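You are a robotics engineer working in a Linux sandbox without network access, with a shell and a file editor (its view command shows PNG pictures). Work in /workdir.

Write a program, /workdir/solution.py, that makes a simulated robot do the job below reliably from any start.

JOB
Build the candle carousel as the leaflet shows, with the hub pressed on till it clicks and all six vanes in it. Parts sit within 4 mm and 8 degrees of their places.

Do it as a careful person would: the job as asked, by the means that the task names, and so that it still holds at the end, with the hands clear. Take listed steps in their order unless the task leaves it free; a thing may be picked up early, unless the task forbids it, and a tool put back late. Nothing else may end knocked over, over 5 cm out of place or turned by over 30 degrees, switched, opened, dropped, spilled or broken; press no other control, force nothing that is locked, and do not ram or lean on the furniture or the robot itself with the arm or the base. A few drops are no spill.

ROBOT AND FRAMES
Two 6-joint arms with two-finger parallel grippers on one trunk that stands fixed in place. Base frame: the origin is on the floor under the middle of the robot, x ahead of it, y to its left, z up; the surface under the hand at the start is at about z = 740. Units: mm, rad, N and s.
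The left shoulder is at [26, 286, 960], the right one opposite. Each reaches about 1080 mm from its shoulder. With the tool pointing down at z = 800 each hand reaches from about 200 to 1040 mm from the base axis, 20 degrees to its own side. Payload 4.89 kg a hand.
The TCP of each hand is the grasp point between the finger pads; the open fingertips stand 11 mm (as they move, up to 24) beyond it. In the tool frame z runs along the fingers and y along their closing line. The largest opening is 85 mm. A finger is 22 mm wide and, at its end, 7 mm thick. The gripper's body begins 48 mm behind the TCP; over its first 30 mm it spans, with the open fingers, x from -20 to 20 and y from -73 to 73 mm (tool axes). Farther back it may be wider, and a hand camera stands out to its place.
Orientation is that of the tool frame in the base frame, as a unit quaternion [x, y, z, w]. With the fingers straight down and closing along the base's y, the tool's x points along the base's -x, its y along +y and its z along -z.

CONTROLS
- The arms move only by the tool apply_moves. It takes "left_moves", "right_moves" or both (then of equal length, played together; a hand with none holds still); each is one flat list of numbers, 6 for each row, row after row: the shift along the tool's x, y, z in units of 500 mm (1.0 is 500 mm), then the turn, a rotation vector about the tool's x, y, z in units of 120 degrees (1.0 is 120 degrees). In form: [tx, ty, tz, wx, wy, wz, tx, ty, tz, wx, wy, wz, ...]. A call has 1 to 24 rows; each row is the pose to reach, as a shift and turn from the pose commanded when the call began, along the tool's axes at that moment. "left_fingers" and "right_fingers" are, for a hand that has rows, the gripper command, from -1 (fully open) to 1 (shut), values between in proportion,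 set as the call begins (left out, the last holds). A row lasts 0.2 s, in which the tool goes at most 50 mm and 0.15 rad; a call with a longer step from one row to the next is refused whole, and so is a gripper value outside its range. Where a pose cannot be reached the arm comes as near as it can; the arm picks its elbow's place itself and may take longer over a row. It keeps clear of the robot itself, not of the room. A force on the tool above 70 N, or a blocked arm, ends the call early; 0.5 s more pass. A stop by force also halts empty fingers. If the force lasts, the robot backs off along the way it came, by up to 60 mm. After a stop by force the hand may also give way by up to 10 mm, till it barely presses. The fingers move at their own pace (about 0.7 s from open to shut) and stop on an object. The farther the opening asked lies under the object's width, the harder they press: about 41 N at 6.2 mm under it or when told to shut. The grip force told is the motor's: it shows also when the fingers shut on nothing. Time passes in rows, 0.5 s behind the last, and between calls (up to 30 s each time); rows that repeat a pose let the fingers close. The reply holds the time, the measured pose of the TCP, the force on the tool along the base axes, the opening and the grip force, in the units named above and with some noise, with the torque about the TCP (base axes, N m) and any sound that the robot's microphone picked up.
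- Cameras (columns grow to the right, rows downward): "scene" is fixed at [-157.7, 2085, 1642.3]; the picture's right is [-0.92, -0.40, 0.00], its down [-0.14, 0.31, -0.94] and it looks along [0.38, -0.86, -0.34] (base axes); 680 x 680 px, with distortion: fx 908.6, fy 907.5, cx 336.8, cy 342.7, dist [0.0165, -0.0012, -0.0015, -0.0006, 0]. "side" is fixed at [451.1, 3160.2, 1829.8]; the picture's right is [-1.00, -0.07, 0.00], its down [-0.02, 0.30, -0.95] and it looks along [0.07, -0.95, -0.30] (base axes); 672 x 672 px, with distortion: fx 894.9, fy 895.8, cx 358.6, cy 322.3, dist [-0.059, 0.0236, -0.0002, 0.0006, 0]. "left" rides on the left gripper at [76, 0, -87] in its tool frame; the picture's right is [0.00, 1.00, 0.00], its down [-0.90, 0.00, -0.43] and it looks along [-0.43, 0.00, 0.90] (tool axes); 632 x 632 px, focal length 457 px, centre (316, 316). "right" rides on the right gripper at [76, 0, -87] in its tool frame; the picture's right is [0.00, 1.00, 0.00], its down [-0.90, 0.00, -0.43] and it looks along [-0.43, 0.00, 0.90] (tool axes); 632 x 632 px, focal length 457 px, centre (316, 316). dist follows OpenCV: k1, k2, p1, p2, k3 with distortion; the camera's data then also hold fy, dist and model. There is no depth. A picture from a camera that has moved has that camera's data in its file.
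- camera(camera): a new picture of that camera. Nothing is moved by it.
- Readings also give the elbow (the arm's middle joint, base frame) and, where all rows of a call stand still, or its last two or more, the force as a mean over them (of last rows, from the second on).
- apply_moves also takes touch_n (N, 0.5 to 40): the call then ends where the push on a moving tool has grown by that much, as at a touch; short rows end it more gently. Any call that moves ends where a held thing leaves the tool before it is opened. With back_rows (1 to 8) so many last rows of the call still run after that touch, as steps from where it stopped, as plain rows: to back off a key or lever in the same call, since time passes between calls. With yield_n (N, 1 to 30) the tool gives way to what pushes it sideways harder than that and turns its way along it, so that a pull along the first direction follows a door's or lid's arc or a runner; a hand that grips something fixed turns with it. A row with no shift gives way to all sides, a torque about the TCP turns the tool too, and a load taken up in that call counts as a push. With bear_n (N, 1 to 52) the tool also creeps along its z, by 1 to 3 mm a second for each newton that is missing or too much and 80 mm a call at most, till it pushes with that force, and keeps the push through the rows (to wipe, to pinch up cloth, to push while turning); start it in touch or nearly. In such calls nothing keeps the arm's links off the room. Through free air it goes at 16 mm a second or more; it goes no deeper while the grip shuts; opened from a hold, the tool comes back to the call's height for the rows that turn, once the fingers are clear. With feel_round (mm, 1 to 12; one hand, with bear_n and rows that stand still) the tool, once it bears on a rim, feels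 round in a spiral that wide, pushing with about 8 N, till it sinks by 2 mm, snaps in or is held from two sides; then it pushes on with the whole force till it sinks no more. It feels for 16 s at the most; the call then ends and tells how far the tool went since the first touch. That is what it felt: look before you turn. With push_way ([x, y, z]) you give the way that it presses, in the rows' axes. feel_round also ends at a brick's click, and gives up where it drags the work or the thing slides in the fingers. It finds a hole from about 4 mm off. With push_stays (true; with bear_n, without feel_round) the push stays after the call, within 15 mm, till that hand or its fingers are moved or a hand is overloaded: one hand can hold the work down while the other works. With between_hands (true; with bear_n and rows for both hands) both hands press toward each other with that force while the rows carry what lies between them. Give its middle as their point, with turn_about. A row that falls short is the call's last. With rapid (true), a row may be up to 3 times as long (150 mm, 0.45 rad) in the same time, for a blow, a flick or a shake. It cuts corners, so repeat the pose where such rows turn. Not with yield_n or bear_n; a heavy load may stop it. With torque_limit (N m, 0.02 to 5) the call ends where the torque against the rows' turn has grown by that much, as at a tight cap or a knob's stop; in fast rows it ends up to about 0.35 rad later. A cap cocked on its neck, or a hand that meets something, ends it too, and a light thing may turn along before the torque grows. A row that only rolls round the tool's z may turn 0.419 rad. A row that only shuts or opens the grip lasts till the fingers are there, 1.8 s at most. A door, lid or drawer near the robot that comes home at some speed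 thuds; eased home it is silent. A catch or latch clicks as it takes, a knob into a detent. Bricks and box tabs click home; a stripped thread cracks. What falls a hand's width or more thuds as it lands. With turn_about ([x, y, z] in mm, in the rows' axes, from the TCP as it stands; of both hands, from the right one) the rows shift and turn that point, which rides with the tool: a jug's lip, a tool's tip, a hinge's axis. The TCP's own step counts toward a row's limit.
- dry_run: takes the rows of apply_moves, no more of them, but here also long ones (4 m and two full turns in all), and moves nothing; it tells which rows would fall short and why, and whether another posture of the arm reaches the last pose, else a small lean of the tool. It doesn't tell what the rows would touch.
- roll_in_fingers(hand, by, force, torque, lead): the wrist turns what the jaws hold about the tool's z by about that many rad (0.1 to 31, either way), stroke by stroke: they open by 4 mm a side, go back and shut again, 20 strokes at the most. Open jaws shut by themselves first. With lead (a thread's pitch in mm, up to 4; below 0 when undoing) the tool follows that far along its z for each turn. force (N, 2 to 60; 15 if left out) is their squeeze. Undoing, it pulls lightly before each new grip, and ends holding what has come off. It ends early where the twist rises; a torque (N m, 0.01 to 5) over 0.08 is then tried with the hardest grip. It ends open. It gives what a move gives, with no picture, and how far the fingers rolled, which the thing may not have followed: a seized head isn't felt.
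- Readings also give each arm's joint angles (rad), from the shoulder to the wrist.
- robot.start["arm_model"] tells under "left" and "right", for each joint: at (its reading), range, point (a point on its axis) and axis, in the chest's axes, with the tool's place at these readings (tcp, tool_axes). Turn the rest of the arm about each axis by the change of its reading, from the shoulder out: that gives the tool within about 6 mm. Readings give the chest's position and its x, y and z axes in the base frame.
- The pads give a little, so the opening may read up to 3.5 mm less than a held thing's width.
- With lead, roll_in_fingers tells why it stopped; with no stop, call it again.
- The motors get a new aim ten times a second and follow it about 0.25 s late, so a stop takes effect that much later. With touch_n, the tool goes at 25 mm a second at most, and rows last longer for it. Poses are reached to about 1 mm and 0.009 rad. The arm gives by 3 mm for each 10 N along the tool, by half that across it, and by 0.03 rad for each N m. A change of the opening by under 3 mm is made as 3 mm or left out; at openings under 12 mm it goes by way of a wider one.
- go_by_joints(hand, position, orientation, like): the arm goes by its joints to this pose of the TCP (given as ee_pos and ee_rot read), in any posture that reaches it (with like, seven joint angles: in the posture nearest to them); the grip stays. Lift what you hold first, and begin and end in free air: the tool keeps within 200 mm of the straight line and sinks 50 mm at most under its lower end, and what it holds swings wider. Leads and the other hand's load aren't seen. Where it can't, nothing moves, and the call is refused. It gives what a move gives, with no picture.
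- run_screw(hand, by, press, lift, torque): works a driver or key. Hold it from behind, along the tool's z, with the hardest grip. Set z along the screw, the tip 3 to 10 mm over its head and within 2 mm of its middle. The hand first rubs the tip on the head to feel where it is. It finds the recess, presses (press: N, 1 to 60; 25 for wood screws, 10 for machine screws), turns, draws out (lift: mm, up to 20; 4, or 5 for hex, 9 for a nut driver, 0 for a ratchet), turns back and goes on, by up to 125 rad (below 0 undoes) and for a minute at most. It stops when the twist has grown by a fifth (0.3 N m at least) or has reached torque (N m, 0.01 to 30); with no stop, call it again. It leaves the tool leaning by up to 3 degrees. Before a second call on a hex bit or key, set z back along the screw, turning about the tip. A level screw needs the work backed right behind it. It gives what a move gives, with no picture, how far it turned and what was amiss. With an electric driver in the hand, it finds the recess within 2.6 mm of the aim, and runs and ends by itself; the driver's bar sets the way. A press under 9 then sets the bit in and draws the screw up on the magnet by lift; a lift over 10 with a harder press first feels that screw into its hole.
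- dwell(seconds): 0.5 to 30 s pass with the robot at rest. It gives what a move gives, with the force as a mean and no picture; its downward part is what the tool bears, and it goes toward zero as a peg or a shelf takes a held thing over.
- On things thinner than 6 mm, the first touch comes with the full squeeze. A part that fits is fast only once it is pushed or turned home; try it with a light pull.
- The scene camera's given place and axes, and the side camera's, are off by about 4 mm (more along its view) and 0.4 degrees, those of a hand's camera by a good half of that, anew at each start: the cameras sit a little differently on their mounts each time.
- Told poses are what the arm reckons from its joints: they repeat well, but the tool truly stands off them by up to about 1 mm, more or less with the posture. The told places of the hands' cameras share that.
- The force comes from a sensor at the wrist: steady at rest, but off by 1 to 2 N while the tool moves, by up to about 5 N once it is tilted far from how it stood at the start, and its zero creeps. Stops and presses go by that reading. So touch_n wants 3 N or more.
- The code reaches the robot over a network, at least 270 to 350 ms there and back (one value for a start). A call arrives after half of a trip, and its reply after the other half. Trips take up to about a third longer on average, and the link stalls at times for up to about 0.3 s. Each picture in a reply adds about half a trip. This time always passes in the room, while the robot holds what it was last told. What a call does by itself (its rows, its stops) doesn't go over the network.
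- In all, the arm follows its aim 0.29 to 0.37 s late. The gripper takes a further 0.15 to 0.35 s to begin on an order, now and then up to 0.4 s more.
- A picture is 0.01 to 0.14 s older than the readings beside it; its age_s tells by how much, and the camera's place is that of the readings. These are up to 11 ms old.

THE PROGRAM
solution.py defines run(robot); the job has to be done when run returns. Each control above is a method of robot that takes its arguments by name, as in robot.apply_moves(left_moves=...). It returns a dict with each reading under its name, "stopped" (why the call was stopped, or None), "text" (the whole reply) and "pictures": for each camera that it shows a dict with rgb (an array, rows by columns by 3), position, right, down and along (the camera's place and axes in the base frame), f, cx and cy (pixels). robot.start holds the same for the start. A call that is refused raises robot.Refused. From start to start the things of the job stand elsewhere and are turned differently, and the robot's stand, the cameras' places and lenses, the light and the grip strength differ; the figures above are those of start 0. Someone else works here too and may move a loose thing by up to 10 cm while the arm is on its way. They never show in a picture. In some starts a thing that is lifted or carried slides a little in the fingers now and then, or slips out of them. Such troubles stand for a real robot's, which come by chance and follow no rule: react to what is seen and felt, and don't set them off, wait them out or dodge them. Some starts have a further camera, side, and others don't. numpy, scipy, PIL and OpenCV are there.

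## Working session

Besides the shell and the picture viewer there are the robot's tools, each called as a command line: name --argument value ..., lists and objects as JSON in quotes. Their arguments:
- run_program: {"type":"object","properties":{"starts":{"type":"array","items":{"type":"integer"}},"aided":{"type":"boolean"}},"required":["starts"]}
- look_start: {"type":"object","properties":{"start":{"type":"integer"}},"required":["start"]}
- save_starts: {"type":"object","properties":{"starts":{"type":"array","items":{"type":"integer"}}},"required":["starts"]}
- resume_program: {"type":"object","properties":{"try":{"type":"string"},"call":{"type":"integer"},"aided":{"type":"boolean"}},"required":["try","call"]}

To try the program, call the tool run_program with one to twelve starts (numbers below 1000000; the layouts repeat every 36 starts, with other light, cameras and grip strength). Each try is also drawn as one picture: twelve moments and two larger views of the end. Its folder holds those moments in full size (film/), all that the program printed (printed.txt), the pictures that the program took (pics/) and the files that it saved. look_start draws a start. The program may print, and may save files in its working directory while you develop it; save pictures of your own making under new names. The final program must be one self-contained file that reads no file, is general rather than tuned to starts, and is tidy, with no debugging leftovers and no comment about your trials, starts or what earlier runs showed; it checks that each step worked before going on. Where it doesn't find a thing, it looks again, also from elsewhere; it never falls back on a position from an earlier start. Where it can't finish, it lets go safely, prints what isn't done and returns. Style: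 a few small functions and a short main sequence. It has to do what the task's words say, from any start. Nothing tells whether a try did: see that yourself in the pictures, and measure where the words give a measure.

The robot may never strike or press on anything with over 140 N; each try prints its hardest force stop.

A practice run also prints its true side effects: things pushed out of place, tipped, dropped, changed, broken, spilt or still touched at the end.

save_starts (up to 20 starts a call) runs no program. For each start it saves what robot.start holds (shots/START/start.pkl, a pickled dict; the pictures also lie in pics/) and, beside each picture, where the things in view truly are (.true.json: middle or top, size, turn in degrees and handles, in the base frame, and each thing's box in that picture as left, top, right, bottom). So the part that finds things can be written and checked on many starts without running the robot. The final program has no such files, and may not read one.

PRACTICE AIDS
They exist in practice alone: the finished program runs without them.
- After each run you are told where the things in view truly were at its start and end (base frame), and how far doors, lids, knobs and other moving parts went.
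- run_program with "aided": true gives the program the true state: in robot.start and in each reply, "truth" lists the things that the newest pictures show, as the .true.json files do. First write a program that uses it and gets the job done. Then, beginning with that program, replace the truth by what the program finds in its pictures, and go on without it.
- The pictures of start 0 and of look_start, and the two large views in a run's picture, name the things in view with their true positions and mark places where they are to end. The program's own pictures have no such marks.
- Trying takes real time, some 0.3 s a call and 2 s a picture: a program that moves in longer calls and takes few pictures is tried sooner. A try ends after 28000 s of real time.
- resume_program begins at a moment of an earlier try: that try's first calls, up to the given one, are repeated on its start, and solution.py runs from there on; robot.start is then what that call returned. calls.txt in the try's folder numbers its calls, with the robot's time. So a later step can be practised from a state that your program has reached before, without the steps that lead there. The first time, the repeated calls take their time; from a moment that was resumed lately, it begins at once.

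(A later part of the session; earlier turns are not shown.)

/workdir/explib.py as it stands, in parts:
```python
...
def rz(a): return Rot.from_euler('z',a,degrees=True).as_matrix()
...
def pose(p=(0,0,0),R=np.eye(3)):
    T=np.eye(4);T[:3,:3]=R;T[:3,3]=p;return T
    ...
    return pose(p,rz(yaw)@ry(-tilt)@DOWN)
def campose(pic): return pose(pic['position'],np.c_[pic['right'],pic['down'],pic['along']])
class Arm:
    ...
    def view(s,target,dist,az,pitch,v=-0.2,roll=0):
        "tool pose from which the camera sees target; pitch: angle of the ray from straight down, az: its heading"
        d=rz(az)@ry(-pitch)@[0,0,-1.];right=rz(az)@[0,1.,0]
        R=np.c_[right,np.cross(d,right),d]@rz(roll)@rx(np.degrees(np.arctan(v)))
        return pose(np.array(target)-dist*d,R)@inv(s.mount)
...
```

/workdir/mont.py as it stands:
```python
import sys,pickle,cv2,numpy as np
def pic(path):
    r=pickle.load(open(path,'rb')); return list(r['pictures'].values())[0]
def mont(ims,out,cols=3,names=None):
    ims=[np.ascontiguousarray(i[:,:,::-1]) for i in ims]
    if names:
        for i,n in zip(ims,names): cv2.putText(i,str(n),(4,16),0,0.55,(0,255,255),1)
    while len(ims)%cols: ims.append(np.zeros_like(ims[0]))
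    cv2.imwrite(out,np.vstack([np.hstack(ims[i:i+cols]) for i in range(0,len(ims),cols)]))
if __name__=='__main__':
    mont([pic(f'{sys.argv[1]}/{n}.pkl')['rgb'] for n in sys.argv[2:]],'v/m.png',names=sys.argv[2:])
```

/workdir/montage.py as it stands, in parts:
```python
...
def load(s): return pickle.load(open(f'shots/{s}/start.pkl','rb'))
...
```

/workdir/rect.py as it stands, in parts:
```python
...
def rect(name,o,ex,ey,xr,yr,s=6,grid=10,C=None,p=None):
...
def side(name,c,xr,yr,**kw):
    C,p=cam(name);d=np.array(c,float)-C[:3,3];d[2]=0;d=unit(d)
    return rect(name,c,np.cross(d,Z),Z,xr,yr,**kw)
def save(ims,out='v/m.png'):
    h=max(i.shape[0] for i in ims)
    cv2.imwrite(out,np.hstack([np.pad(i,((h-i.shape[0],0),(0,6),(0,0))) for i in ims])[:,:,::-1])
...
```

View /workdir/v/m.png

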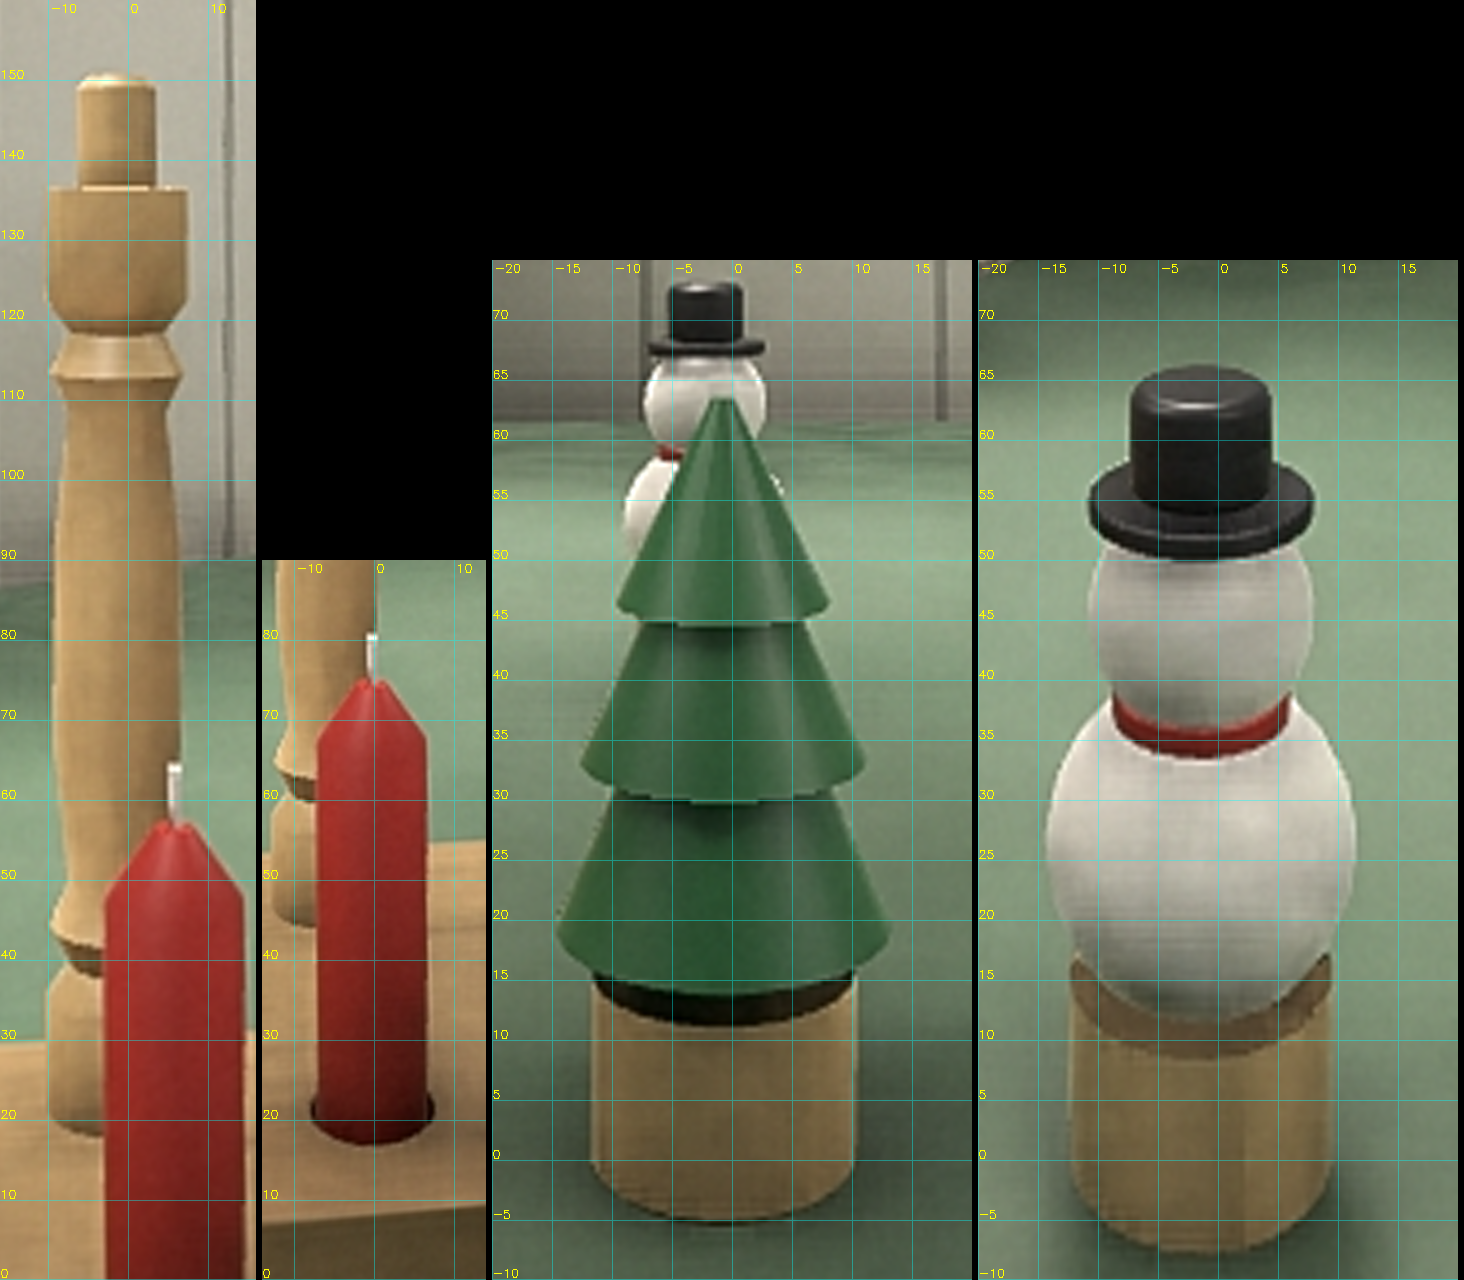

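```bash
cd /workdir; cat > /tmp/a.py <<'E'
from rect import *
def ax(y): return rz(y)[:,0],rz(y)[:,1]
a=rect('baseR1',[751.9,7.8,768],*ax(-105.4),(-20,105),(-60,105),s=5)
b=rect('yoke0',[775,308.5,752],*ax(-58),(-20,100),(-25,25),s=6,grid=5)
c=rect('hub1',[820,522,758],*ax(0),(-40,40),(-40,40),s=6.5,grid=5)
c=np.pad(c,((0,0),(0,b.shape[1]-c.shape[1]),(0,0)))
d=side('baseL7',np.array([751.9,7.8,740])+rz(-105.4-90)@[80,0,0],(-20,20),(15,55),s=10,grid=5)
e=side('baseL7',np.array([751.9,7.8,740]),(-20,20),(15,55),s=10,grid=5)
save([a,np.vstack([b,c]),np.vstack([d,e])])
E
PYTHONPATH=. python3 /tmp/a.py
```

```text
Traceback (most recent call last):
  File "/tmp/a.py", line 1, in <module>
    from rect import *
  File "/workdir/rect.py", line 2, in <module>
    from mont import pic
  File "/workdir/mont.py", line 1, in <module>
    import sys,pickle,cv2,numpy as np
ModuleNotFoundError: No module named 'cv2'
```

View /workdir/v/m.png

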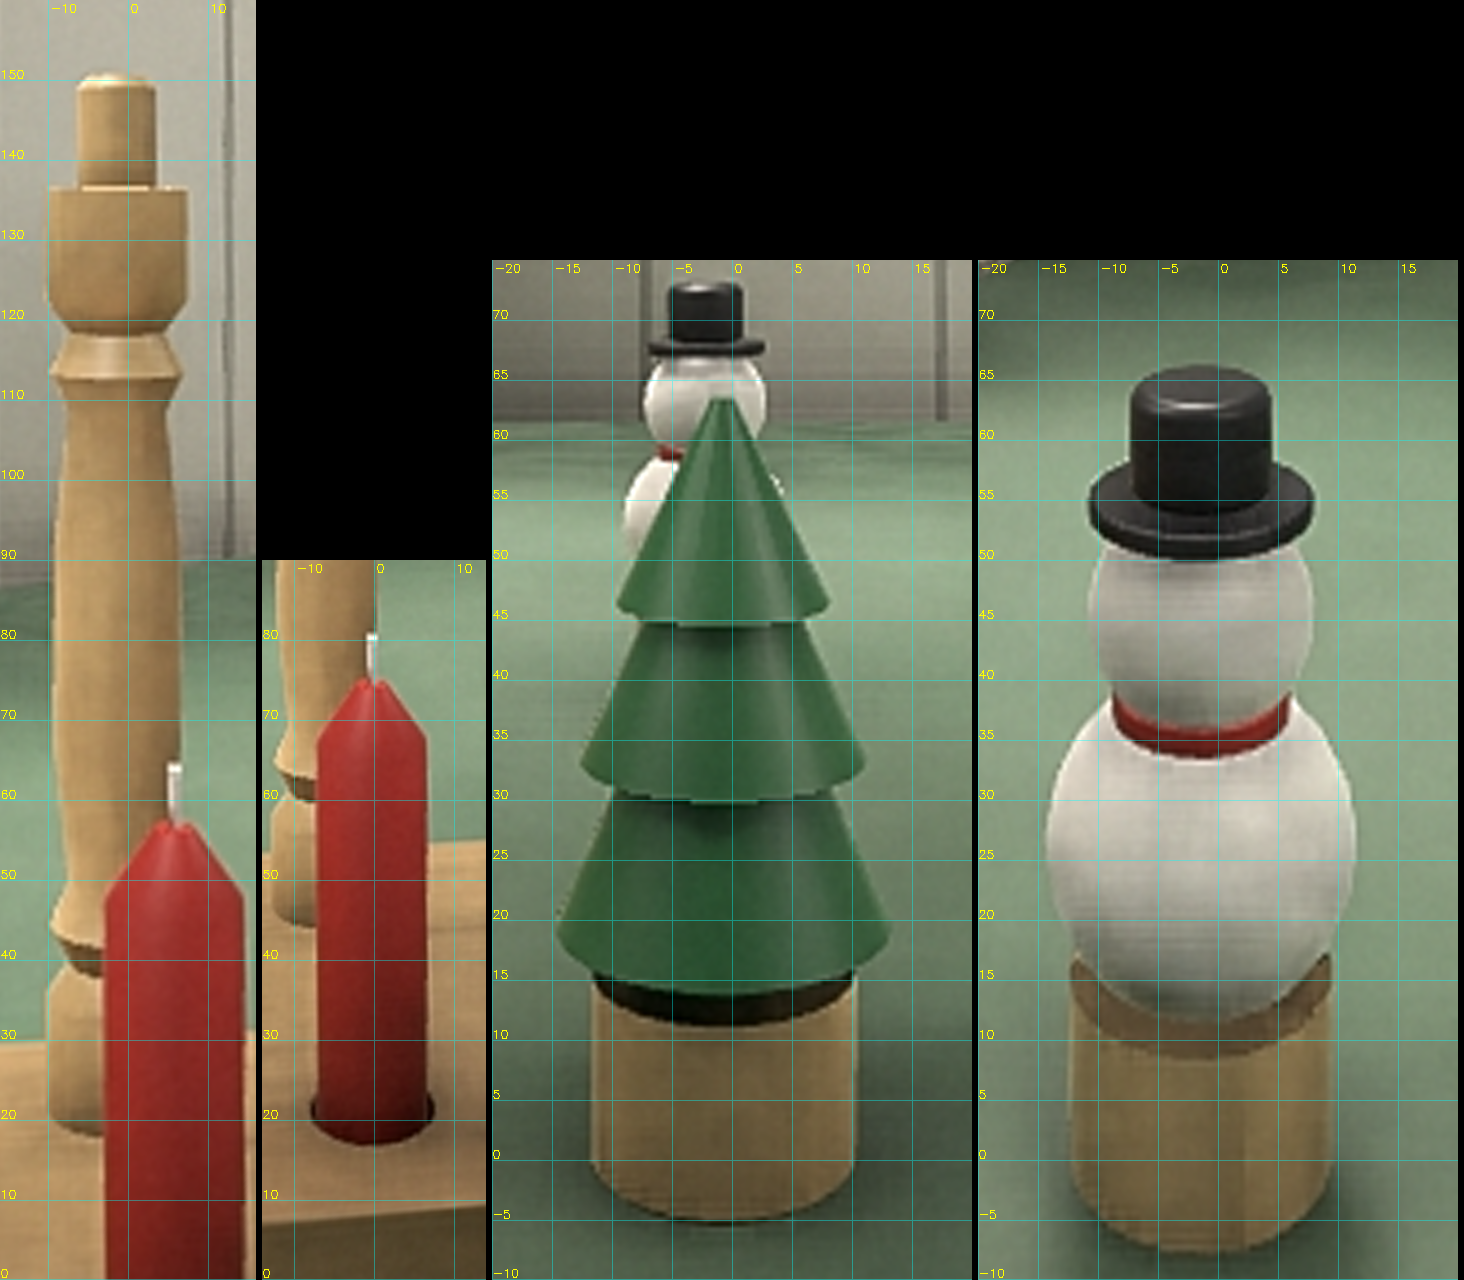

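```bash
cd /workdir; python3 - < /tmp/a.py && cp v/m.png v/m2.png
```

```text
(no output)
```

View /workdir/v/m2.png

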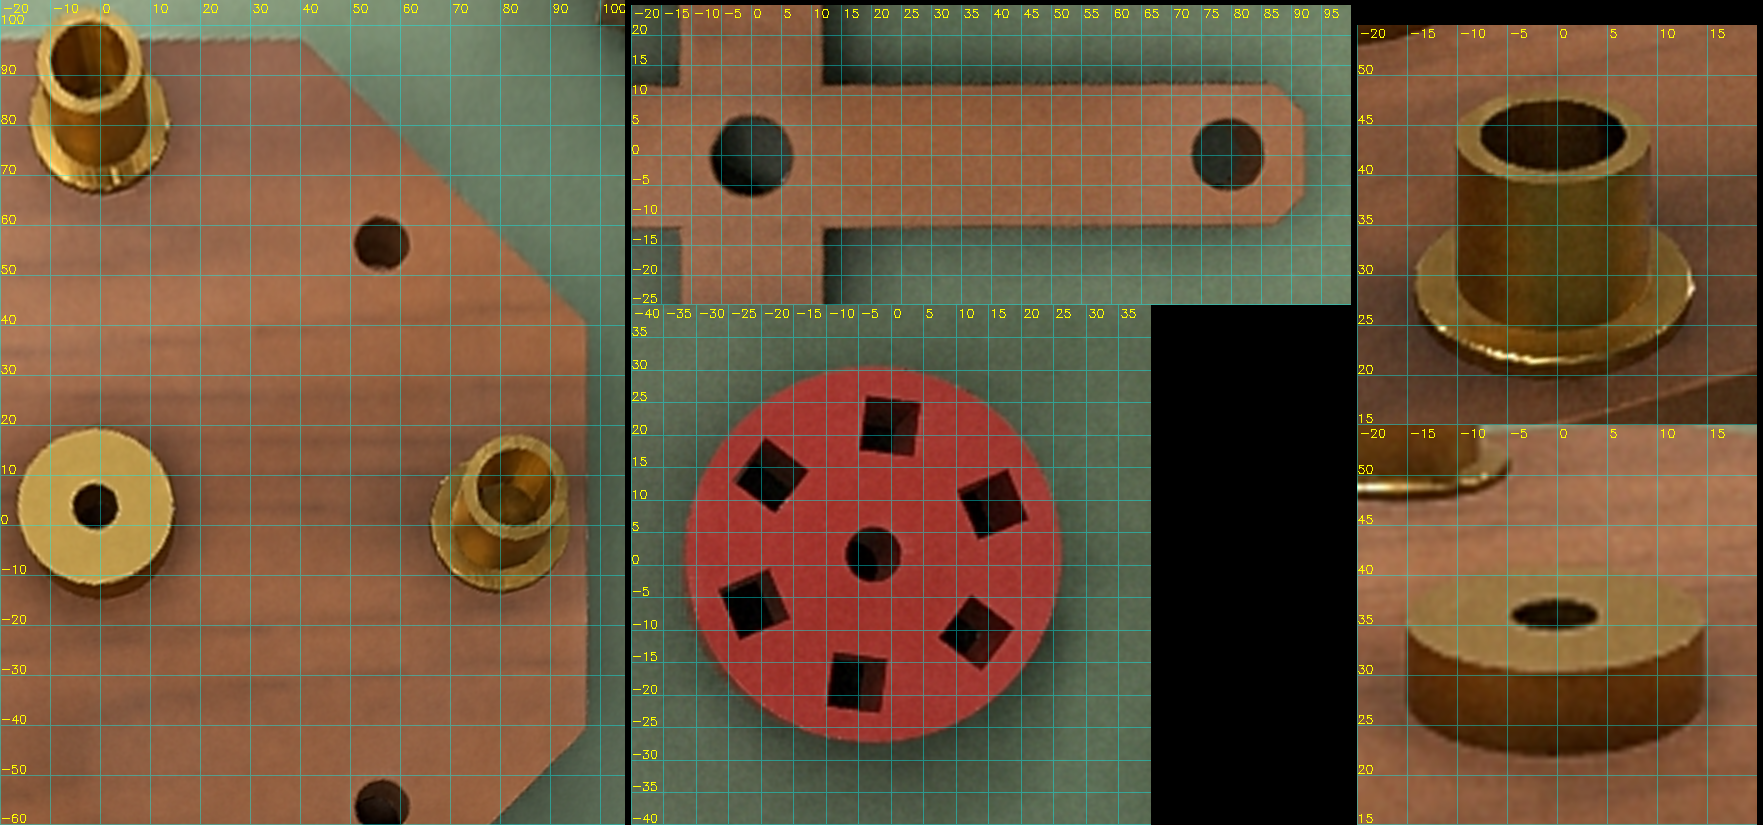

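```bash
cd /workdir; python3 - <<'E'
from rect import *
def ax(y): return rz(y)[:,0],rz(y)[:,1]
a=rect('vane0',[527,515,751],*ax(-104),(-62,62),(-25,30),s=7,grid=5)
b=rect('vrack0',[618,360,774],*ax(1),(-62,62),(-25,25),s=7,grid=5)
r=pickle.load(open('runs/005_start0/hand85.pkl','rb'))['last'];T=pose(r['right_ee_pos'],Rot.from_quat(r['right_ee_rot']).as_matrix())
c=rect('hand85',T[:3,3]-T[:3,0]*11,T[:3,1],T[:3,2],(0,80),(-150,30),s=4)
d=rect('hand20',T[:3,3]-T[:3,0]*11,T[:3,1],T[:3,2],(0,80),(-150,30),s=4)
r=pickle.load(open('runs/005_start0/handside0.pkl','rb'))['last'];T=pose(r['right_ee_pos'],Rot.from_quat(r['right_ee_rot']).as_matrix())
e=rect('handside0',T[:3,3],T[:3,0],T[:3,2],(-70,110),(-150,30),s=4)
d2=rect('handside85',T[:3,3]+T[:3,1]*0,T[:3,0],T[:3,2],(-70,110),(-150,30),s=4)
save([np.vstack([a,b])],'v/m2.png');save([c,d,e],'v/m.png')
x=cv2.imread('v/m2.png');y=cv2.imread('v/m.png');w=max(x.shape[1],y.shape[1])
cv2.imwrite('v/m.png',np.vstack([np.pad(i,((0,0),(0,w-i.shape[1]),(0,0))) for i in (x,y)]))
E
```

```text
(no output)
```

View /workdir/v/m.png

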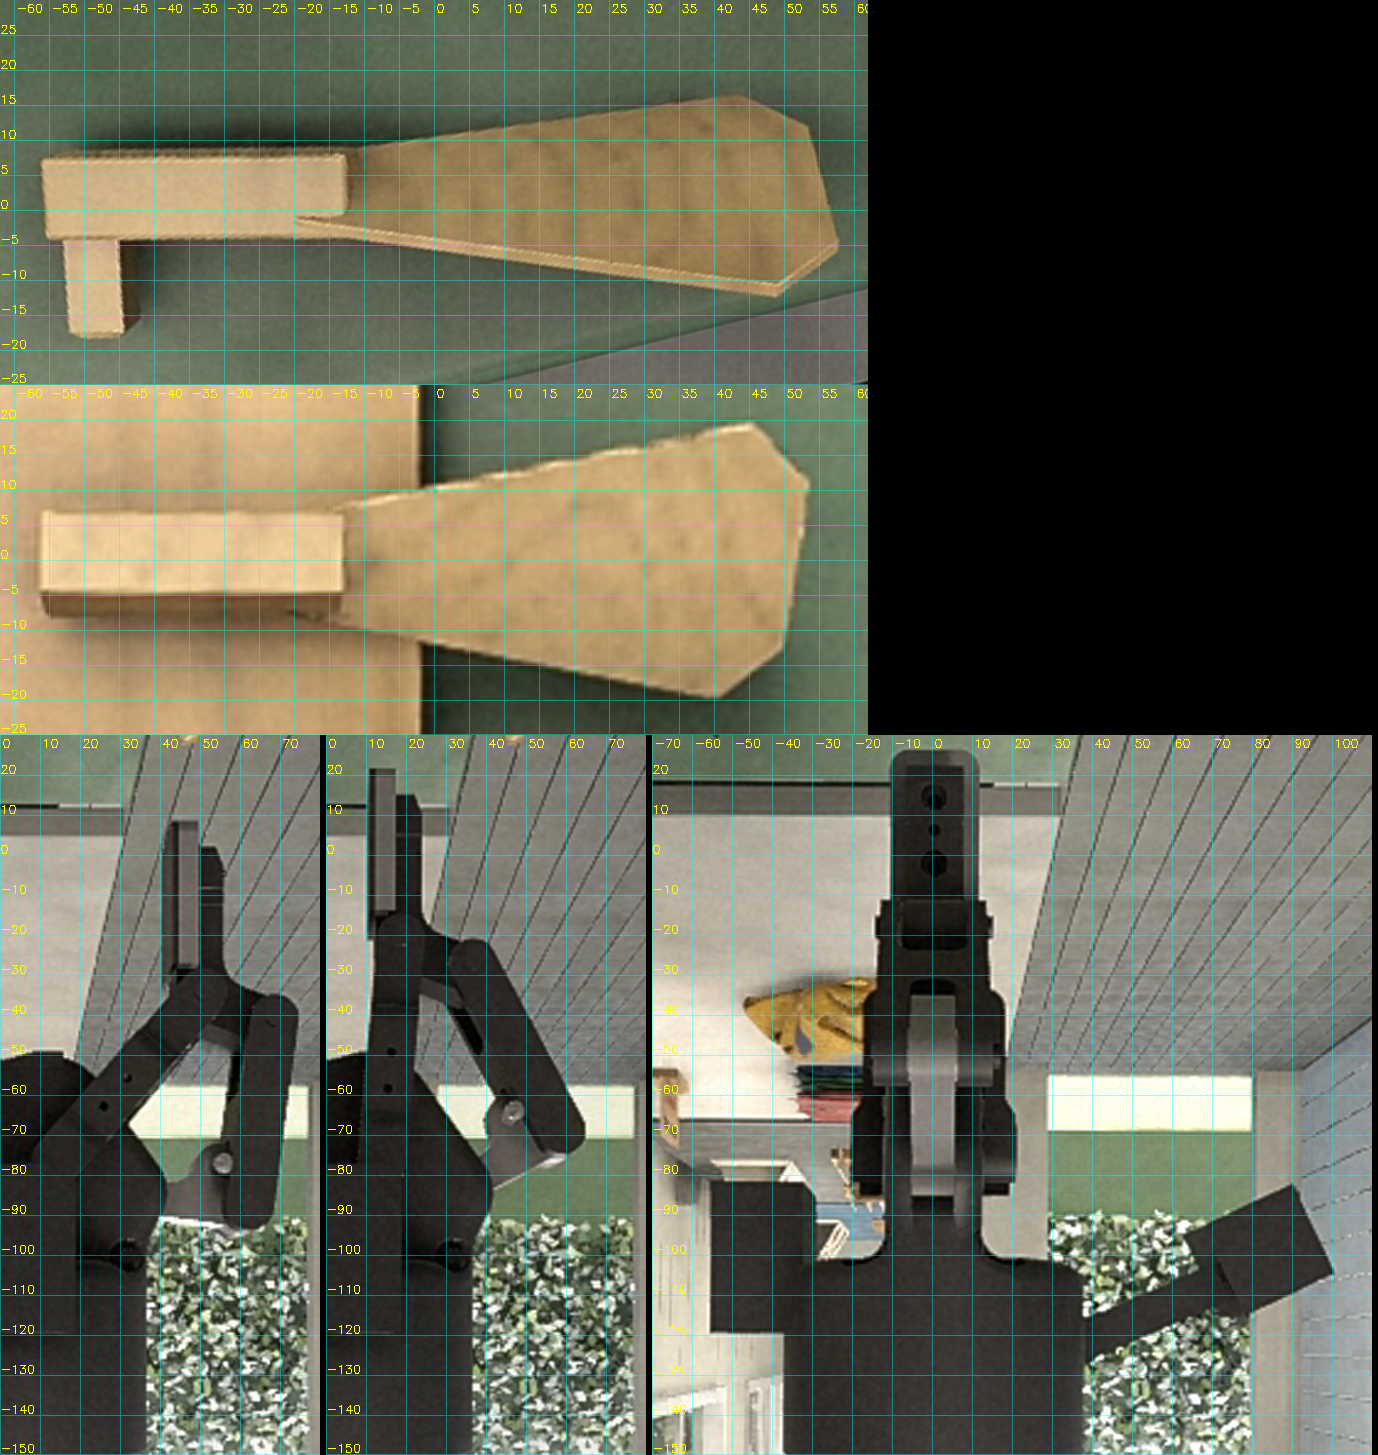

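```bash
cd /workdir; mkdir -p src
cat > src/a_geom.py <<'E'
"""Builds the candle carousel: turntable, figures, candles, posts, yoke, hub and vanes.

The parts are found by colour and fitted by their edges in the hand cameras. Each one is gripped in a way that
suits both where it lies and where it goes, measured again in the fingers, lowered by touch and then checked.
Lengths are in mm, forces in N; poses are 4 x 4 matrices in the robot's base frame.
"""
import itertools

import cv2
import numpy as np
from scipy.spatial import ConvexHull, cKDTree
from scipy.spatial.transform import Rotation

TABLE = 740.0
UP = np.array([0.0, 0.0, 1.0])
SIDES = ("left", "right")
inv, norm = np.linalg.inv, np.linalg.norm
random = np.random.default_rng(0)


# ---------------------------------------------------------------- poses

def pose(position=(0, 0, 0), axes=np.eye(3)):
    matrix = np.eye(4)
    matrix[:3, :3], matrix[:3, 3] = axes, position
    return matrix


def shift(x=0.0, y=0.0, z=0.0):
    return pose((x, y, z))


def turn(axis, degrees):
    i, j = {"x": (1, 2), "y": (2, 0), "z": (0, 1)}[axis]
    matrix, cos, sin = np.eye(4), np.cos(np.radians(degrees)), np.sin(np.radians(degrees))
    matrix[i, i], matrix[i, j], matrix[j, i], matrix[j, j] = cos, -sin, sin, cos
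    return matrix


def twist(step):
    """The pose of a shift followed by a rotation vector."""
    return pose(step[:3], Rotation.from_rotvec(step[3:]).as_matrix())


def untwist(matrix):
    return np.r_[matrix[:3, 3], Rotation.from_matrix(matrix[:3, :3]).as_rotvec()]


def apply(matrix, points):
    return np.asarray(points) @ matrix[:3, :3].T + matrix[:3, 3]


def unit(vectors):
    return vectors / (norm(vectors, axis=-1, keepdims=True) + 1e-9)


def heading(vector):
    return np.degrees(np.arctan2(vector[1], vector[0]))


def angle(a, b):
    return np.degrees(np.arccos(np.clip(unit(a) @ unit(b), -1, 1)))


def around(count, radius, first=0.0):
    """Poses evenly spread on a circle, their x axes pointing outward."""
    return [turn("z", first + 360 * i / count) @ shift(radius) for i in range(count)]


E
cat > src/b_shapes.py <<'E'
# ---------------------------------------------------------------- shapes of the parts

COLOURS = ("table", "green", "red", "wood", "brown", "brass", "white", "black")


def level(outline, z, at=np.eye(4)):
    return apply(at, np.c_[outline, np.full(len(outline), z)])


def circle(radius, count=None, first=0.0):
    count = count or (24 if radius < 16 else 64)
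    angles = np.radians(first) + np.arange(count) * 2 * np.pi / count
    return radius * np.c_[np.cos(angles), np.sin(angles)]


def oblong(x0, x1, y0, y1):
    return np.array([[x0, y0], [x1, y0], [x1, y1], [x0, y1]], float)


def square(half):
    return oblong(-half, half, -half, half)


def lathe(colour, profile, at=np.eye(4)):
    """A turned piece from (radius, height) pairs."""
    count = len(circle(max(radius for radius, _ in profile)))
    return colour, np.array([level(circle(radius, count), z, at) for radius, z in profile])


def prism(colour, outline, z0, z1, at=np.eye(4)):
    return colour, np.array([level(outline, z0, at), level(outline, z1, at)])


def mirrored(half):
    """A closed outline from its half below the x axis."""
    return np.array(half + [(x, -y) for x, y in reversed(half)], float)


class Shape:
    """Pieces, each a colour and a stack of outlines, and the rims of the holes in them."""

    def __init__(self, pieces, holes=(), spacing=2.5):
        self.solids, edges, skin = [], [], []
        for colour, rings in pieces:
            faces = self.face_normals(rings)
            after = np.roll(rings, -1, axis=1)
            edges += [self.sample(rings, after, faces[:-1], faces[1:], spacing),
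                      self.sample(rings[:-1], rings[1:], faces[1:-1], np.roll(faces[1:-1], 1, axis=1), spacing)]
            skin.append(self.cover(rings, faces, COLOURS.index(colour), 1.4 * spacing))
            self.solids += [self.planes(np.vstack(pair)) for pair in zip(rings, rings[1:])
                            if norm(pair[0].mean(0) - pair[1].mean(0)) > 0.9]
        for rim in holes:
            faces = np.tile(UP, (len(rim), 1))
            edges.append(self.sample(rim, np.roll(rim, -1, axis=0), faces, -faces, 0.6 * spacing))
        self.edges, self.skin = np.vstack(edges), np.vstack(skin)
        self.points = self.skin[:, :3]
        self.centre = (self.points.min(0) + self.points.max(0)) / 2
        self.radius = norm(self.points - self.centre, axis=1).max()

    @staticmethod
    def face_normals(rings):
        after = np.roll(rings, -1, axis=1)
        walls = unit(np.cross(after[1:] - rings[:-1], rings[1:] - after[:-1]))
        cap = np.broadcast_to(unit(rings[-1].mean(0) - rings[0].mean(0)), rings[:1].shape)
        return np.vstack([-cap, walls, cap])

    @staticmethod
    def sample(starts, ends, faces, others, spacing):
        """Rows of point, direction and the normals of the two faces that meet there."""
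        starts, ends, faces, others = (a.reshape(-1, 3) for a in (starts, ends, faces, others))
        total = np.r_[0, np.cumsum(norm(ends - starts, axis=1))]
        places = np.arange(spacing / 2, total[-1], spacing)
        i = np.searchsorted(total, places) - 1
        along = unit(ends - starts)[i]
        return np.hstack([starts[i] + along * (places - total[i])[:, None], along, faces[i], others[i]])

    @staticmethod
    def cover(rings, faces, colour, spacing):
        """Rows of point, normal and colour all over the surface."""
        ends = np.broadcast_to(rings.mean(1, keepdims=True), rings.shape)
        rings = np.vstack([ends[:1], rings, ends[-1:]])
        after, rows = np.roll(rings, -1, axis=1), []
        across = int(norm(after - rings, axis=2).max() / spacing) + 2
        for k in range(len(rings) - 1):
            along = int(norm(rings[k + 1] - rings[k], axis=1).max() / spacing) + 2
            s, t = np.meshgrid(np.linspace(0, 1, 2 * across)[:-1], np.linspace(0, 1, 2 * along))
            s, t = s.reshape(-1, 1, 1), t.reshape(-1, 1, 1)
            points = (1 - t) * ((1 - s) * rings[k] + s * after[k]) + t * ((1 - s) * rings[k + 1] + s * after[k + 1])
            rows.append(np.dstack([points, np.broadcast_to(faces[k], points.shape)]).reshape(-1, 6))
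        rows = random.permutation(np.vstack(rows))
        rows = rows[np.unique(np.round(rows[:, :3] / spacing), axis=0, return_index=True)[1]]
        return np.c_[rows, np.full(len(rows), colour)]

    @staticmethod
    def planes(corners):
        centre = corners.mean(0)
        return np.unique(ConvexHull(corners).equations.round(4), axis=0), centre, norm(corners - centre, axis=1).max()


CUPS, POST_HOLES, POCKETS, SOCKETS = around(4, 80), around(4, 80, 45), around(3, 36), around(6, 20)
RACK_SLOTS = [shift(0, y) for y in (-82.5, -27.5, 27.5, 82.5)]
VANE_SLOTS = [shift(-20, y) for y in range(-115, 116, 46)]
FOOT = lathe("wood", [(10.2, 0), (11, 0.8), (11, 15)])
YOKE_BAR = np.array([(-88, -12), (88, -12), (93, -7), (93, 7), (88, 12), (-88, 12), (-93, 7), (-93, -7)], float)

SHAPES = {
    "base": Shape(
        [prism("brown", circle(106, 8, 22.5), 8, 28), lathe("brass", [(15, 28), (15, 36)])]
        + [lathe("brass", [(14, 28), (14, 29.5), (9.8, 29.5), (9.8, 44)], at) for at in CUPS],
        [level(circle(4.4), 36)] + [level(circle(7.4), 44, at) for at in CUPS]
        + [level(circle(5.4), 28, at) for at in POST_HOLES]),
    "turntable": Shape(
        [lathe("wood", [(3, 0), (4, 1), (4, 14)]), lathe("red", [(55, 14), (55, 24)]),
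         lathe("wood", [(6, 24), (6, 160), (4, 160), (4, 173), (3, 174)])],
        [level(circle(11.6), 24, at) for at in POCKETS]),
    "snowman": Shape(
        [FOOT, lathe("white", [(6.5, 15), (10.8, 19), (12.8, 24), (12.8, 29), (10.8, 34), (6.5, 38), (8.8, 41.5),
                               (9.5, 45.5), (8.8, 49.5), (6, 53.5)]),
         lathe("black", [(9.5, 53.5), (9.5, 55), (6, 55), (6, 65)])]),
    "tree": Shape(
        [FOOT, lathe("green", [(14, 19), (8.5, 33), (12, 33), (6.3, 46), (9, 46), (0.8, 64)])]),
    "candle": Shape([lathe("red", [(6.2, 0), (7, 0.8), (7, 61.5), (1.5, 69)])]),
    "post": Shape(
        [lathe("wood", [(4, 0), (5, 1), (5, 14), (9, 14), (9, 27.5), (6, 32), (8.5, 37), (6.5, 43), (8.1, 60),
                        (8.1, 83), (6.5, 100), (8.5, 106), (6, 111), (9, 115.5), (9, 129), (5, 129), (5, 142),
                        (4, 143)])]),
    "yoke": Shape(
        [prism("brown", YOKE_BAR, 0, 12, turn("z", yaw)) for yaw in (0, 90)],
        [level(circle(7), 12)] + [level(circle(6.1), 12, at) for at in CUPS]),
    "hub": Shape(
        [lathe("red", [(29, 0), (29, 18)])],
        [level(circle(4.3), 18)] + [level(square(4.4), 18, at) for at in SOCKETS]),
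    "vane": Shape(
        [prism("wood", oblong(-7, 36, -6, 6), 0, 12), prism("wood", square(4), -14, 0),
         prism("wood", mirrored([(28, -8), (95, -20), (103, -12)]), -1.25, 1.25, shift(z=6) @ turn("x", 35))],
        spacing=2.0),
    "rack": Shape(
        [prism("wood", oblong(-45, 45, -110, 110), 0, 22)],
        [level(circle(7.8), 22, shift(-28) @ at) for at in RACK_SLOTS]),
    "tray": Shape(
        [prism("wood", oblong(-45, 45, -138, 138), 0, 22)], [level(square(4.6), 22, at) for at in VANE_SLOTS]),
    "block": Shape([prism("wood", square(35), 0, 30)], [level(circle(4.6), 30)]),
}


E
cat > src/c_vision.py <<'E'
# ---------------------------------------------------------------- seeing

class Thing:
    """A part or a piece of furniture as last seen."""

    def __init__(self, kind, at, shape=None):
        self.kind, self.at, self.shape, self.seat = kind, at, shape or SHAPES[kind], None

    @property
    def centre(self):
        return apply(self.at, self.shape.centre)


class View:
    """A picture of a hand's camera."""

    def __init__(self, picture, hand):
        self.hand, self.rgb = hand, picture["rgb"]
        self.told = pose(picture["position"], np.c_[picture["right"], picture["down"], picture["along"]])
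        self.focal, self.middle = picture["f"], np.array([picture["cx"], picture["cy"]]) - 0.5
        self.gap = hand.gap
        mix = np.float32([[0.33, 0.33, 0.33], [0.9, -0.9, 0], [0.3, 0.3, -0.6]])
        self.channels = cv2.GaussianBlur(cv2.transform(self.rgb.astype(np.float32), mix), (0, 0), 0.7)

    @property
    def camera(self):
        return self.told @ self.hand.mount_error

    def project(self, points):
        local = apply(inv(self.camera), points)
        return local[..., :2] / np.maximum(local[..., 2:], 1) * self.focal + self.middle

    def sees(self, points, things, itself=None):
        """Which of the points are in the picture and hidden by none of the things."""
        pixels, size = self.project(points), np.array(self.rgb.shape[1::-1])
        seen = ((pixels > 3) & (pixels < size - 4)).all(1)
        for thing in things:
            i = np.flatnonzero(seen)
            back = inv(thing.at)
            seen[i] = ~hidden(thing.shape, apply(back, self.camera[:3, 3]), apply(back, points[i]), thing is itself)
        return seen


def passes(rays, centre, radius):
    """Which rays from the origin come within the radius of the centre."""
    t = np.clip(rays @ centre / (rays * rays).sum(1), 0, 1)
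    return norm(rays * t[:, None] - centre, axis=1) < radius


def hidden(shape, eye, points, own):
    """Which points the shape hides from the eye; its own points count as hidden only from well inside it."""
    rays, result = points - eye, np.zeros(len(points), bool)
    if not passes(rays, shape.centre - eye, shape.radius + 1).any():
        return result
    for planes, centre, radius in shape.solids:
        i = np.flatnonzero(passes(rays, centre - eye, radius + 1) & ~result)
        height = planes[:, :3] @ eye + planes[:, 3] + (0.2 if own else -0.3)
        rate = rays[i] @ planes[:, :3].T + 1e-9
        t = -height / rate
        result[i] = np.where(rate < 0, t, 0).max(1) < np.minimum(np.where(rate > 0, t, 1).min(1), 0.995)
    return result


def outline(thing, view, others, most=260):
    """Points and directions, in the thing's frame, of its visible creases and silhouette."""
    edges = thing.shape.edges
    toward = unit(apply(inv(thing.at), view.camera[:3, 3]) - edges[:, :3])
    first, second = (edges[:, 6:9] * toward).sum(1), (edges[:, 9:] * toward).sum(1)
    crease = (edges[:, 6:9] * edges[:, 9:]).sum(1) < 0.5
    edges = edges[(first * second < 0) | (crease & (first > 0))]
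    edges = edges[random.permutation(len(edges))[:3 * most]]
    edges = edges[view.sees(apply(thing.at, edges[:, :3]), others + [thing], thing)][:most]
    return edges[:, :3], edges[:, 3:6]


def edge_peaks(view, pixels, normals, reach, count=4):
    """Offsets and strengths of the clearest edges that cross each normal within reach."""
    steps = np.arange(-reach - 1.5, reach + 1.6, 0.5)
    along = normals[:, ::-1] * [1, -1]
    profile = 0
    for side in (-1.5, 0, 1.5):
        grid = ((pixels + side * along)[:, None] + normals[:, None] * steps[:, None]).astype(np.float32)
        profile = profile + cv2.remap(view.channels, grid, None, cv2.INTER_CUBIC, borderMode=cv2.BORDER_REPLICATE) / 3
    slope = norm(profile[:, 4:] - profile[:, :-4], axis=2)
    before, peak, after = slope[:, :-2], slope[:, 1:-1], slope[:, 2:]
    offsets = steps[3:-3] + 0.25 * (before - after) / np.minimum(before - 2 * peak + after, -1e-6)
    contrast = peak / (profile[:, 3:-3, 0] + 30)
    strong = np.clip(3 * peak / (cv2.dilate(peak, np.ones((1, 15))) + 1e-6) - 1, 0, 1)
    strength = np.where((peak > before) & (peak >= after), strong * contrast ** 2 / (contrast ** 2 + 0.07 ** 2), 0)
    best = np.argsort(-strength, axis=1)[:, :count]
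    return np.clip(np.take_along_axis(offsets, best, 1), -reach, reach), np.take_along_axis(strength, best, 1)


def measure(thing, view, edges, frame, reach):
    """Edge peaks beside the outline, and how it moves with a twist of the thing in the frame or of the camera."""
    points = apply(thing.at, edges[0])
    pixels, camera = view.project(points), view.camera
    along = unit(view.project(points + 0.1 * edges[1] @ thing.at[:3, :3].T) - pixels)
    normals = along[:, ::-1] * [1, -1]
    local = apply(inv(camera), points)
    pull = np.c_[normals, -(normals * local[:, :2]).sum(1) / local[:, 2]] * view.focal / local[:, 2:]
    inside = pull @ camera[:3, :3].T @ frame[:3, :3]
    by_thing = np.c_[inside, np.cross(apply(inv(frame), points), inside)]
    return (*edge_peaks(view, pixels, normals, reach), by_thing, -np.c_[pull, np.cross(local, pull)])


def solve(offsets, strengths, jacobian, spread, done, reach, noise=1.5):
    """The step that best lays an outline on the edge peaks; `done` was already stepped away from the prior."""
    def kernel(steps, width):
        return strengths * np.exp(-0.5 * ((offsets - (steps @ jacobian.T)[..., None]) / width) ** 2)

    information = jacobian.T @ jacobian / len(jacobian) / (reach / 2.5) ** 2 + np.diag(spread ** -2.0)
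    steps = random.multivariate_normal(np.zeros(len(spread)), inv(information), 300 if reach > 5 else 1)
    steps[0] = 0
    steps = steps[np.argsort(-kernel(steps, max(reach / 6, 1)).max(2).sum(1))[:5]]
    for width in np.geomspace(max(reach / 4, 1.2), 0.7, 8):
        weights = kernel(steps, width)
        weights /= weights.sum(2, keepdims=True) + 0.15
        scale = (noise * width / 0.7) ** -2
        steps = np.array([np.linalg.solve(scale * (jacobian.T * w.sum(1)) @ jacobian + np.diag(spread ** -2.0),
                                          scale * jacobian.T @ (w * offsets).sum(1) - done / spread ** 2)
                          for w in weights])
    merits = kernel(steps, 0.9).max(2).sum(1) - 2 * (((steps + done) / spread) ** 2).sum(1)
    best = np.argmax(merits)
    return steps[best], kernel(steps[best], 0.9).max(1)


def fit(thing, views, others, spread, frame=None, reach=12):
    """Moves the thing onto its edges, within the spread (mm and degrees, in the frame). Returns the share matched."""
    spread, done, matched = np.r_[spread[:3], np.radians(spread[3:])], np.zeros(6), np.zeros(1)
    frame = pose(thing.centre) if frame is None else frame
    for reach in (reach, 4, 3):
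        outlines = [(view, outline(thing, view, others)) for view in views]
        data = [measure(thing, view, edges, frame, reach) for view, edges in outlines if len(edges[0]) > 8]
        if not data:
            return 0.0
        offsets, strengths, jacobian, _ = map(np.vstack, zip(*data))
        step, matched = solve(offsets, strengths, jacobian, spread, done, reach)
        thing.at, done = frame @ twist(step) @ inv(frame) @ thing.at, done + step
    return matched.mean()


E
cat > dev.py <<'E'
import glob,pickle,time
exec(''.join(open(f).read() for f in sorted(glob.glob('/workdir/src/[a-z]_*.py'))))
class FakeHand:
    def __init__(s,err=np.eye(4),gap=85): s.mount_error=err;s.gap=gap
def draw(view,things,zoom=3,pad=25,others=None,box=None):
    P=[]
    for t in things:
        e=outline(t,view,[o for o in (others or things) if o is not t],most=3000);P.append(view.project(apply(t.at,e[0])))
    P=np.vstack(P)
    if len(P)==0: return np.zeros((10,10,3),np.uint8)
    lo=np.maximum(P.min(0)-pad,0).astype(int);hi=np.minimum(P.max(0)+pad,631).astype(int)
    if box is not None: lo,hi=np.array(box[:2]),np.array(box[2:])
    if zoom>20: zoom=zoom/max(hi-lo)
    im=cv2.resize(view.rgb[lo[1]:hi[1],lo[0]:hi[0]],None,fx=zoom,fy=zoom,interpolation=cv2.INTER_CUBIC)
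    for u in (P-lo+.5)*zoom-.5: cv2.circle(im,(int(round(u[0])),int(round(u[1]))),1,(0,255,255) if zoom>1.5 else (0,0,255),-1 if zoom>1.5 else 0)
    return im
def sheet(ims,out='/workdir/v/m.png',width=1800):
    rows=[[]]
    for i in ims:
        if sum(j.shape[1]+4 for j in rows[-1])+i.shape[1]+4>width and rows[-1]: rows.append([])
        rows[-1].append(i)
    R=[]
    for r in rows:
        h=max(i.shape[0] for i in r);x=np.hstack([np.pad(i,((0,h-i.shape[0]+4),(0,4),(0,0))) for i in r]);R.append(x)
    w=max(x.shape[1] for x in R)
    cv2.imwrite(out,np.vstack([np.pad(x,((0,0),(0,w-x.shape[1]),(0,0))) for x in R])[:,:,::-1])
def show(T): return np.r_[T[:3,3],Rotation.from_matrix(T[:3,:3]).as_euler('xyz',degrees=True)].round(2)
np.set_printoptions(suppress=True,linewidth=170)
E
cat > t_models.py <<'E'
from dev import *
CAL=np.load('cal005.npy');H={'right':FakeHand(twist(np.r_[CAL[6:9],CAL[9:12]/1000])),'left':FakeHand(twist(np.r_[CAL[12:15],CAL[15:18]/1000]))}
def V(n):
    r=pickle.load(open(f'runs/005_start0/{n}.pkl','rb'));s=list(r['pictures'])[0];return View(r['pictures'][s],H[s])
def go(kind,at,names,spread=(4,4,3,1,1,4),others=[],reach=16,n=2,zoom=560):
    t=Thing(kind,at);vs=[V(n) for n in names.split()];t0=time.time()
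    q=fit(t,vs,others,np.array(spread,float),reach=reach);print(kind,round(q,2),show(t.at),round(time.time()-t0,2))
    return t,[draw(v,[t],zoom,others=others+[t]) for v in vs[:n]]
if __name__=='__main__':
  print({k:(len(s.edges),len(s.skin),len(s.solids)) for k,s in SHAPES.items()})
  ims=[]
  b,i=go('base',shift(753,7,740)@turn('z',-106),'baseR6 baseR1 baseR2 baseR4',n=1);ims+=i
  t,i=go('hub',shift(818,522,740)@turn('z',24),'hub2 hub1 hub3',n=1);ims+=i
  t,i=go('vane',shift(527,515,751)@turn('z',-104)@turn('x',-81)@shift(-48,0,-2.5),'vane0 vane2 vane1 vane3',(4,4,3,5,5,5));ims+=i
  t,i=go('turntable',shift(553,-218,820)@turn('z',-154)@turn('y',25)@shift(z=-87),'turn1 turn3 turn0 turn2',(4,4,3,5,5,5));ims+=i
  t,i=go('rack',shift(836,-249,740)@turn('z',-27),'rack1 rack2 rack3',n=1);ims+=i
  t,i=go('tray',shift(590,291,740),'vrack0 vrack1 vrack2 vrack3',n=1);ims+=i
  t,i=go('block',shift(636,-198,740)@turn('z',12),'turn0 turn1 turn2',n=1);ims+=i
  sheet(ims)
E
python3 t_models.py
```

```text
{'base': (2221, 7468, 10), 'turntable': (2363, 2622, 6), 'snowman': (1113, 626, 12), 'tree': (885, 521, 4), 'candle': (737, 323, 2), 'post': (1800, 658, 15), 'yoke': (859, 2004, 2), 'hub': (763, 706, 1), 'vane': (401, 1028, 3), 'rack': (663, 4282, 1), 'tray': (771, 5306, 1), 'block': (291, 1522, 1)}
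base 0.68 [ 752.31    7.86  739.4    -0.2    -0.19 -105.43] 0.11
hub 0.81 [818.62 523.53 740.24   0.11   0.36  22.68] 0.05
vane 0.58 [ 536.66  563.01  746.54  -81.93   -4.78 -103.38] 0.07
turntable 0.25 [ 586.8  -212.57  742.33    5.67   23.4  -156.69] 0.09
rack 0.43 [ 833.05 -248.31  741.32   -0.32   -1.63  -27.14] 0.06
tray 0.33 [595.44 294.49 740.9    0.05  -0.7    1.18] 0.07
block 0.16 [ 639.92 -198.17  743.89   -0.03    0.65    3.74] 0.04
```

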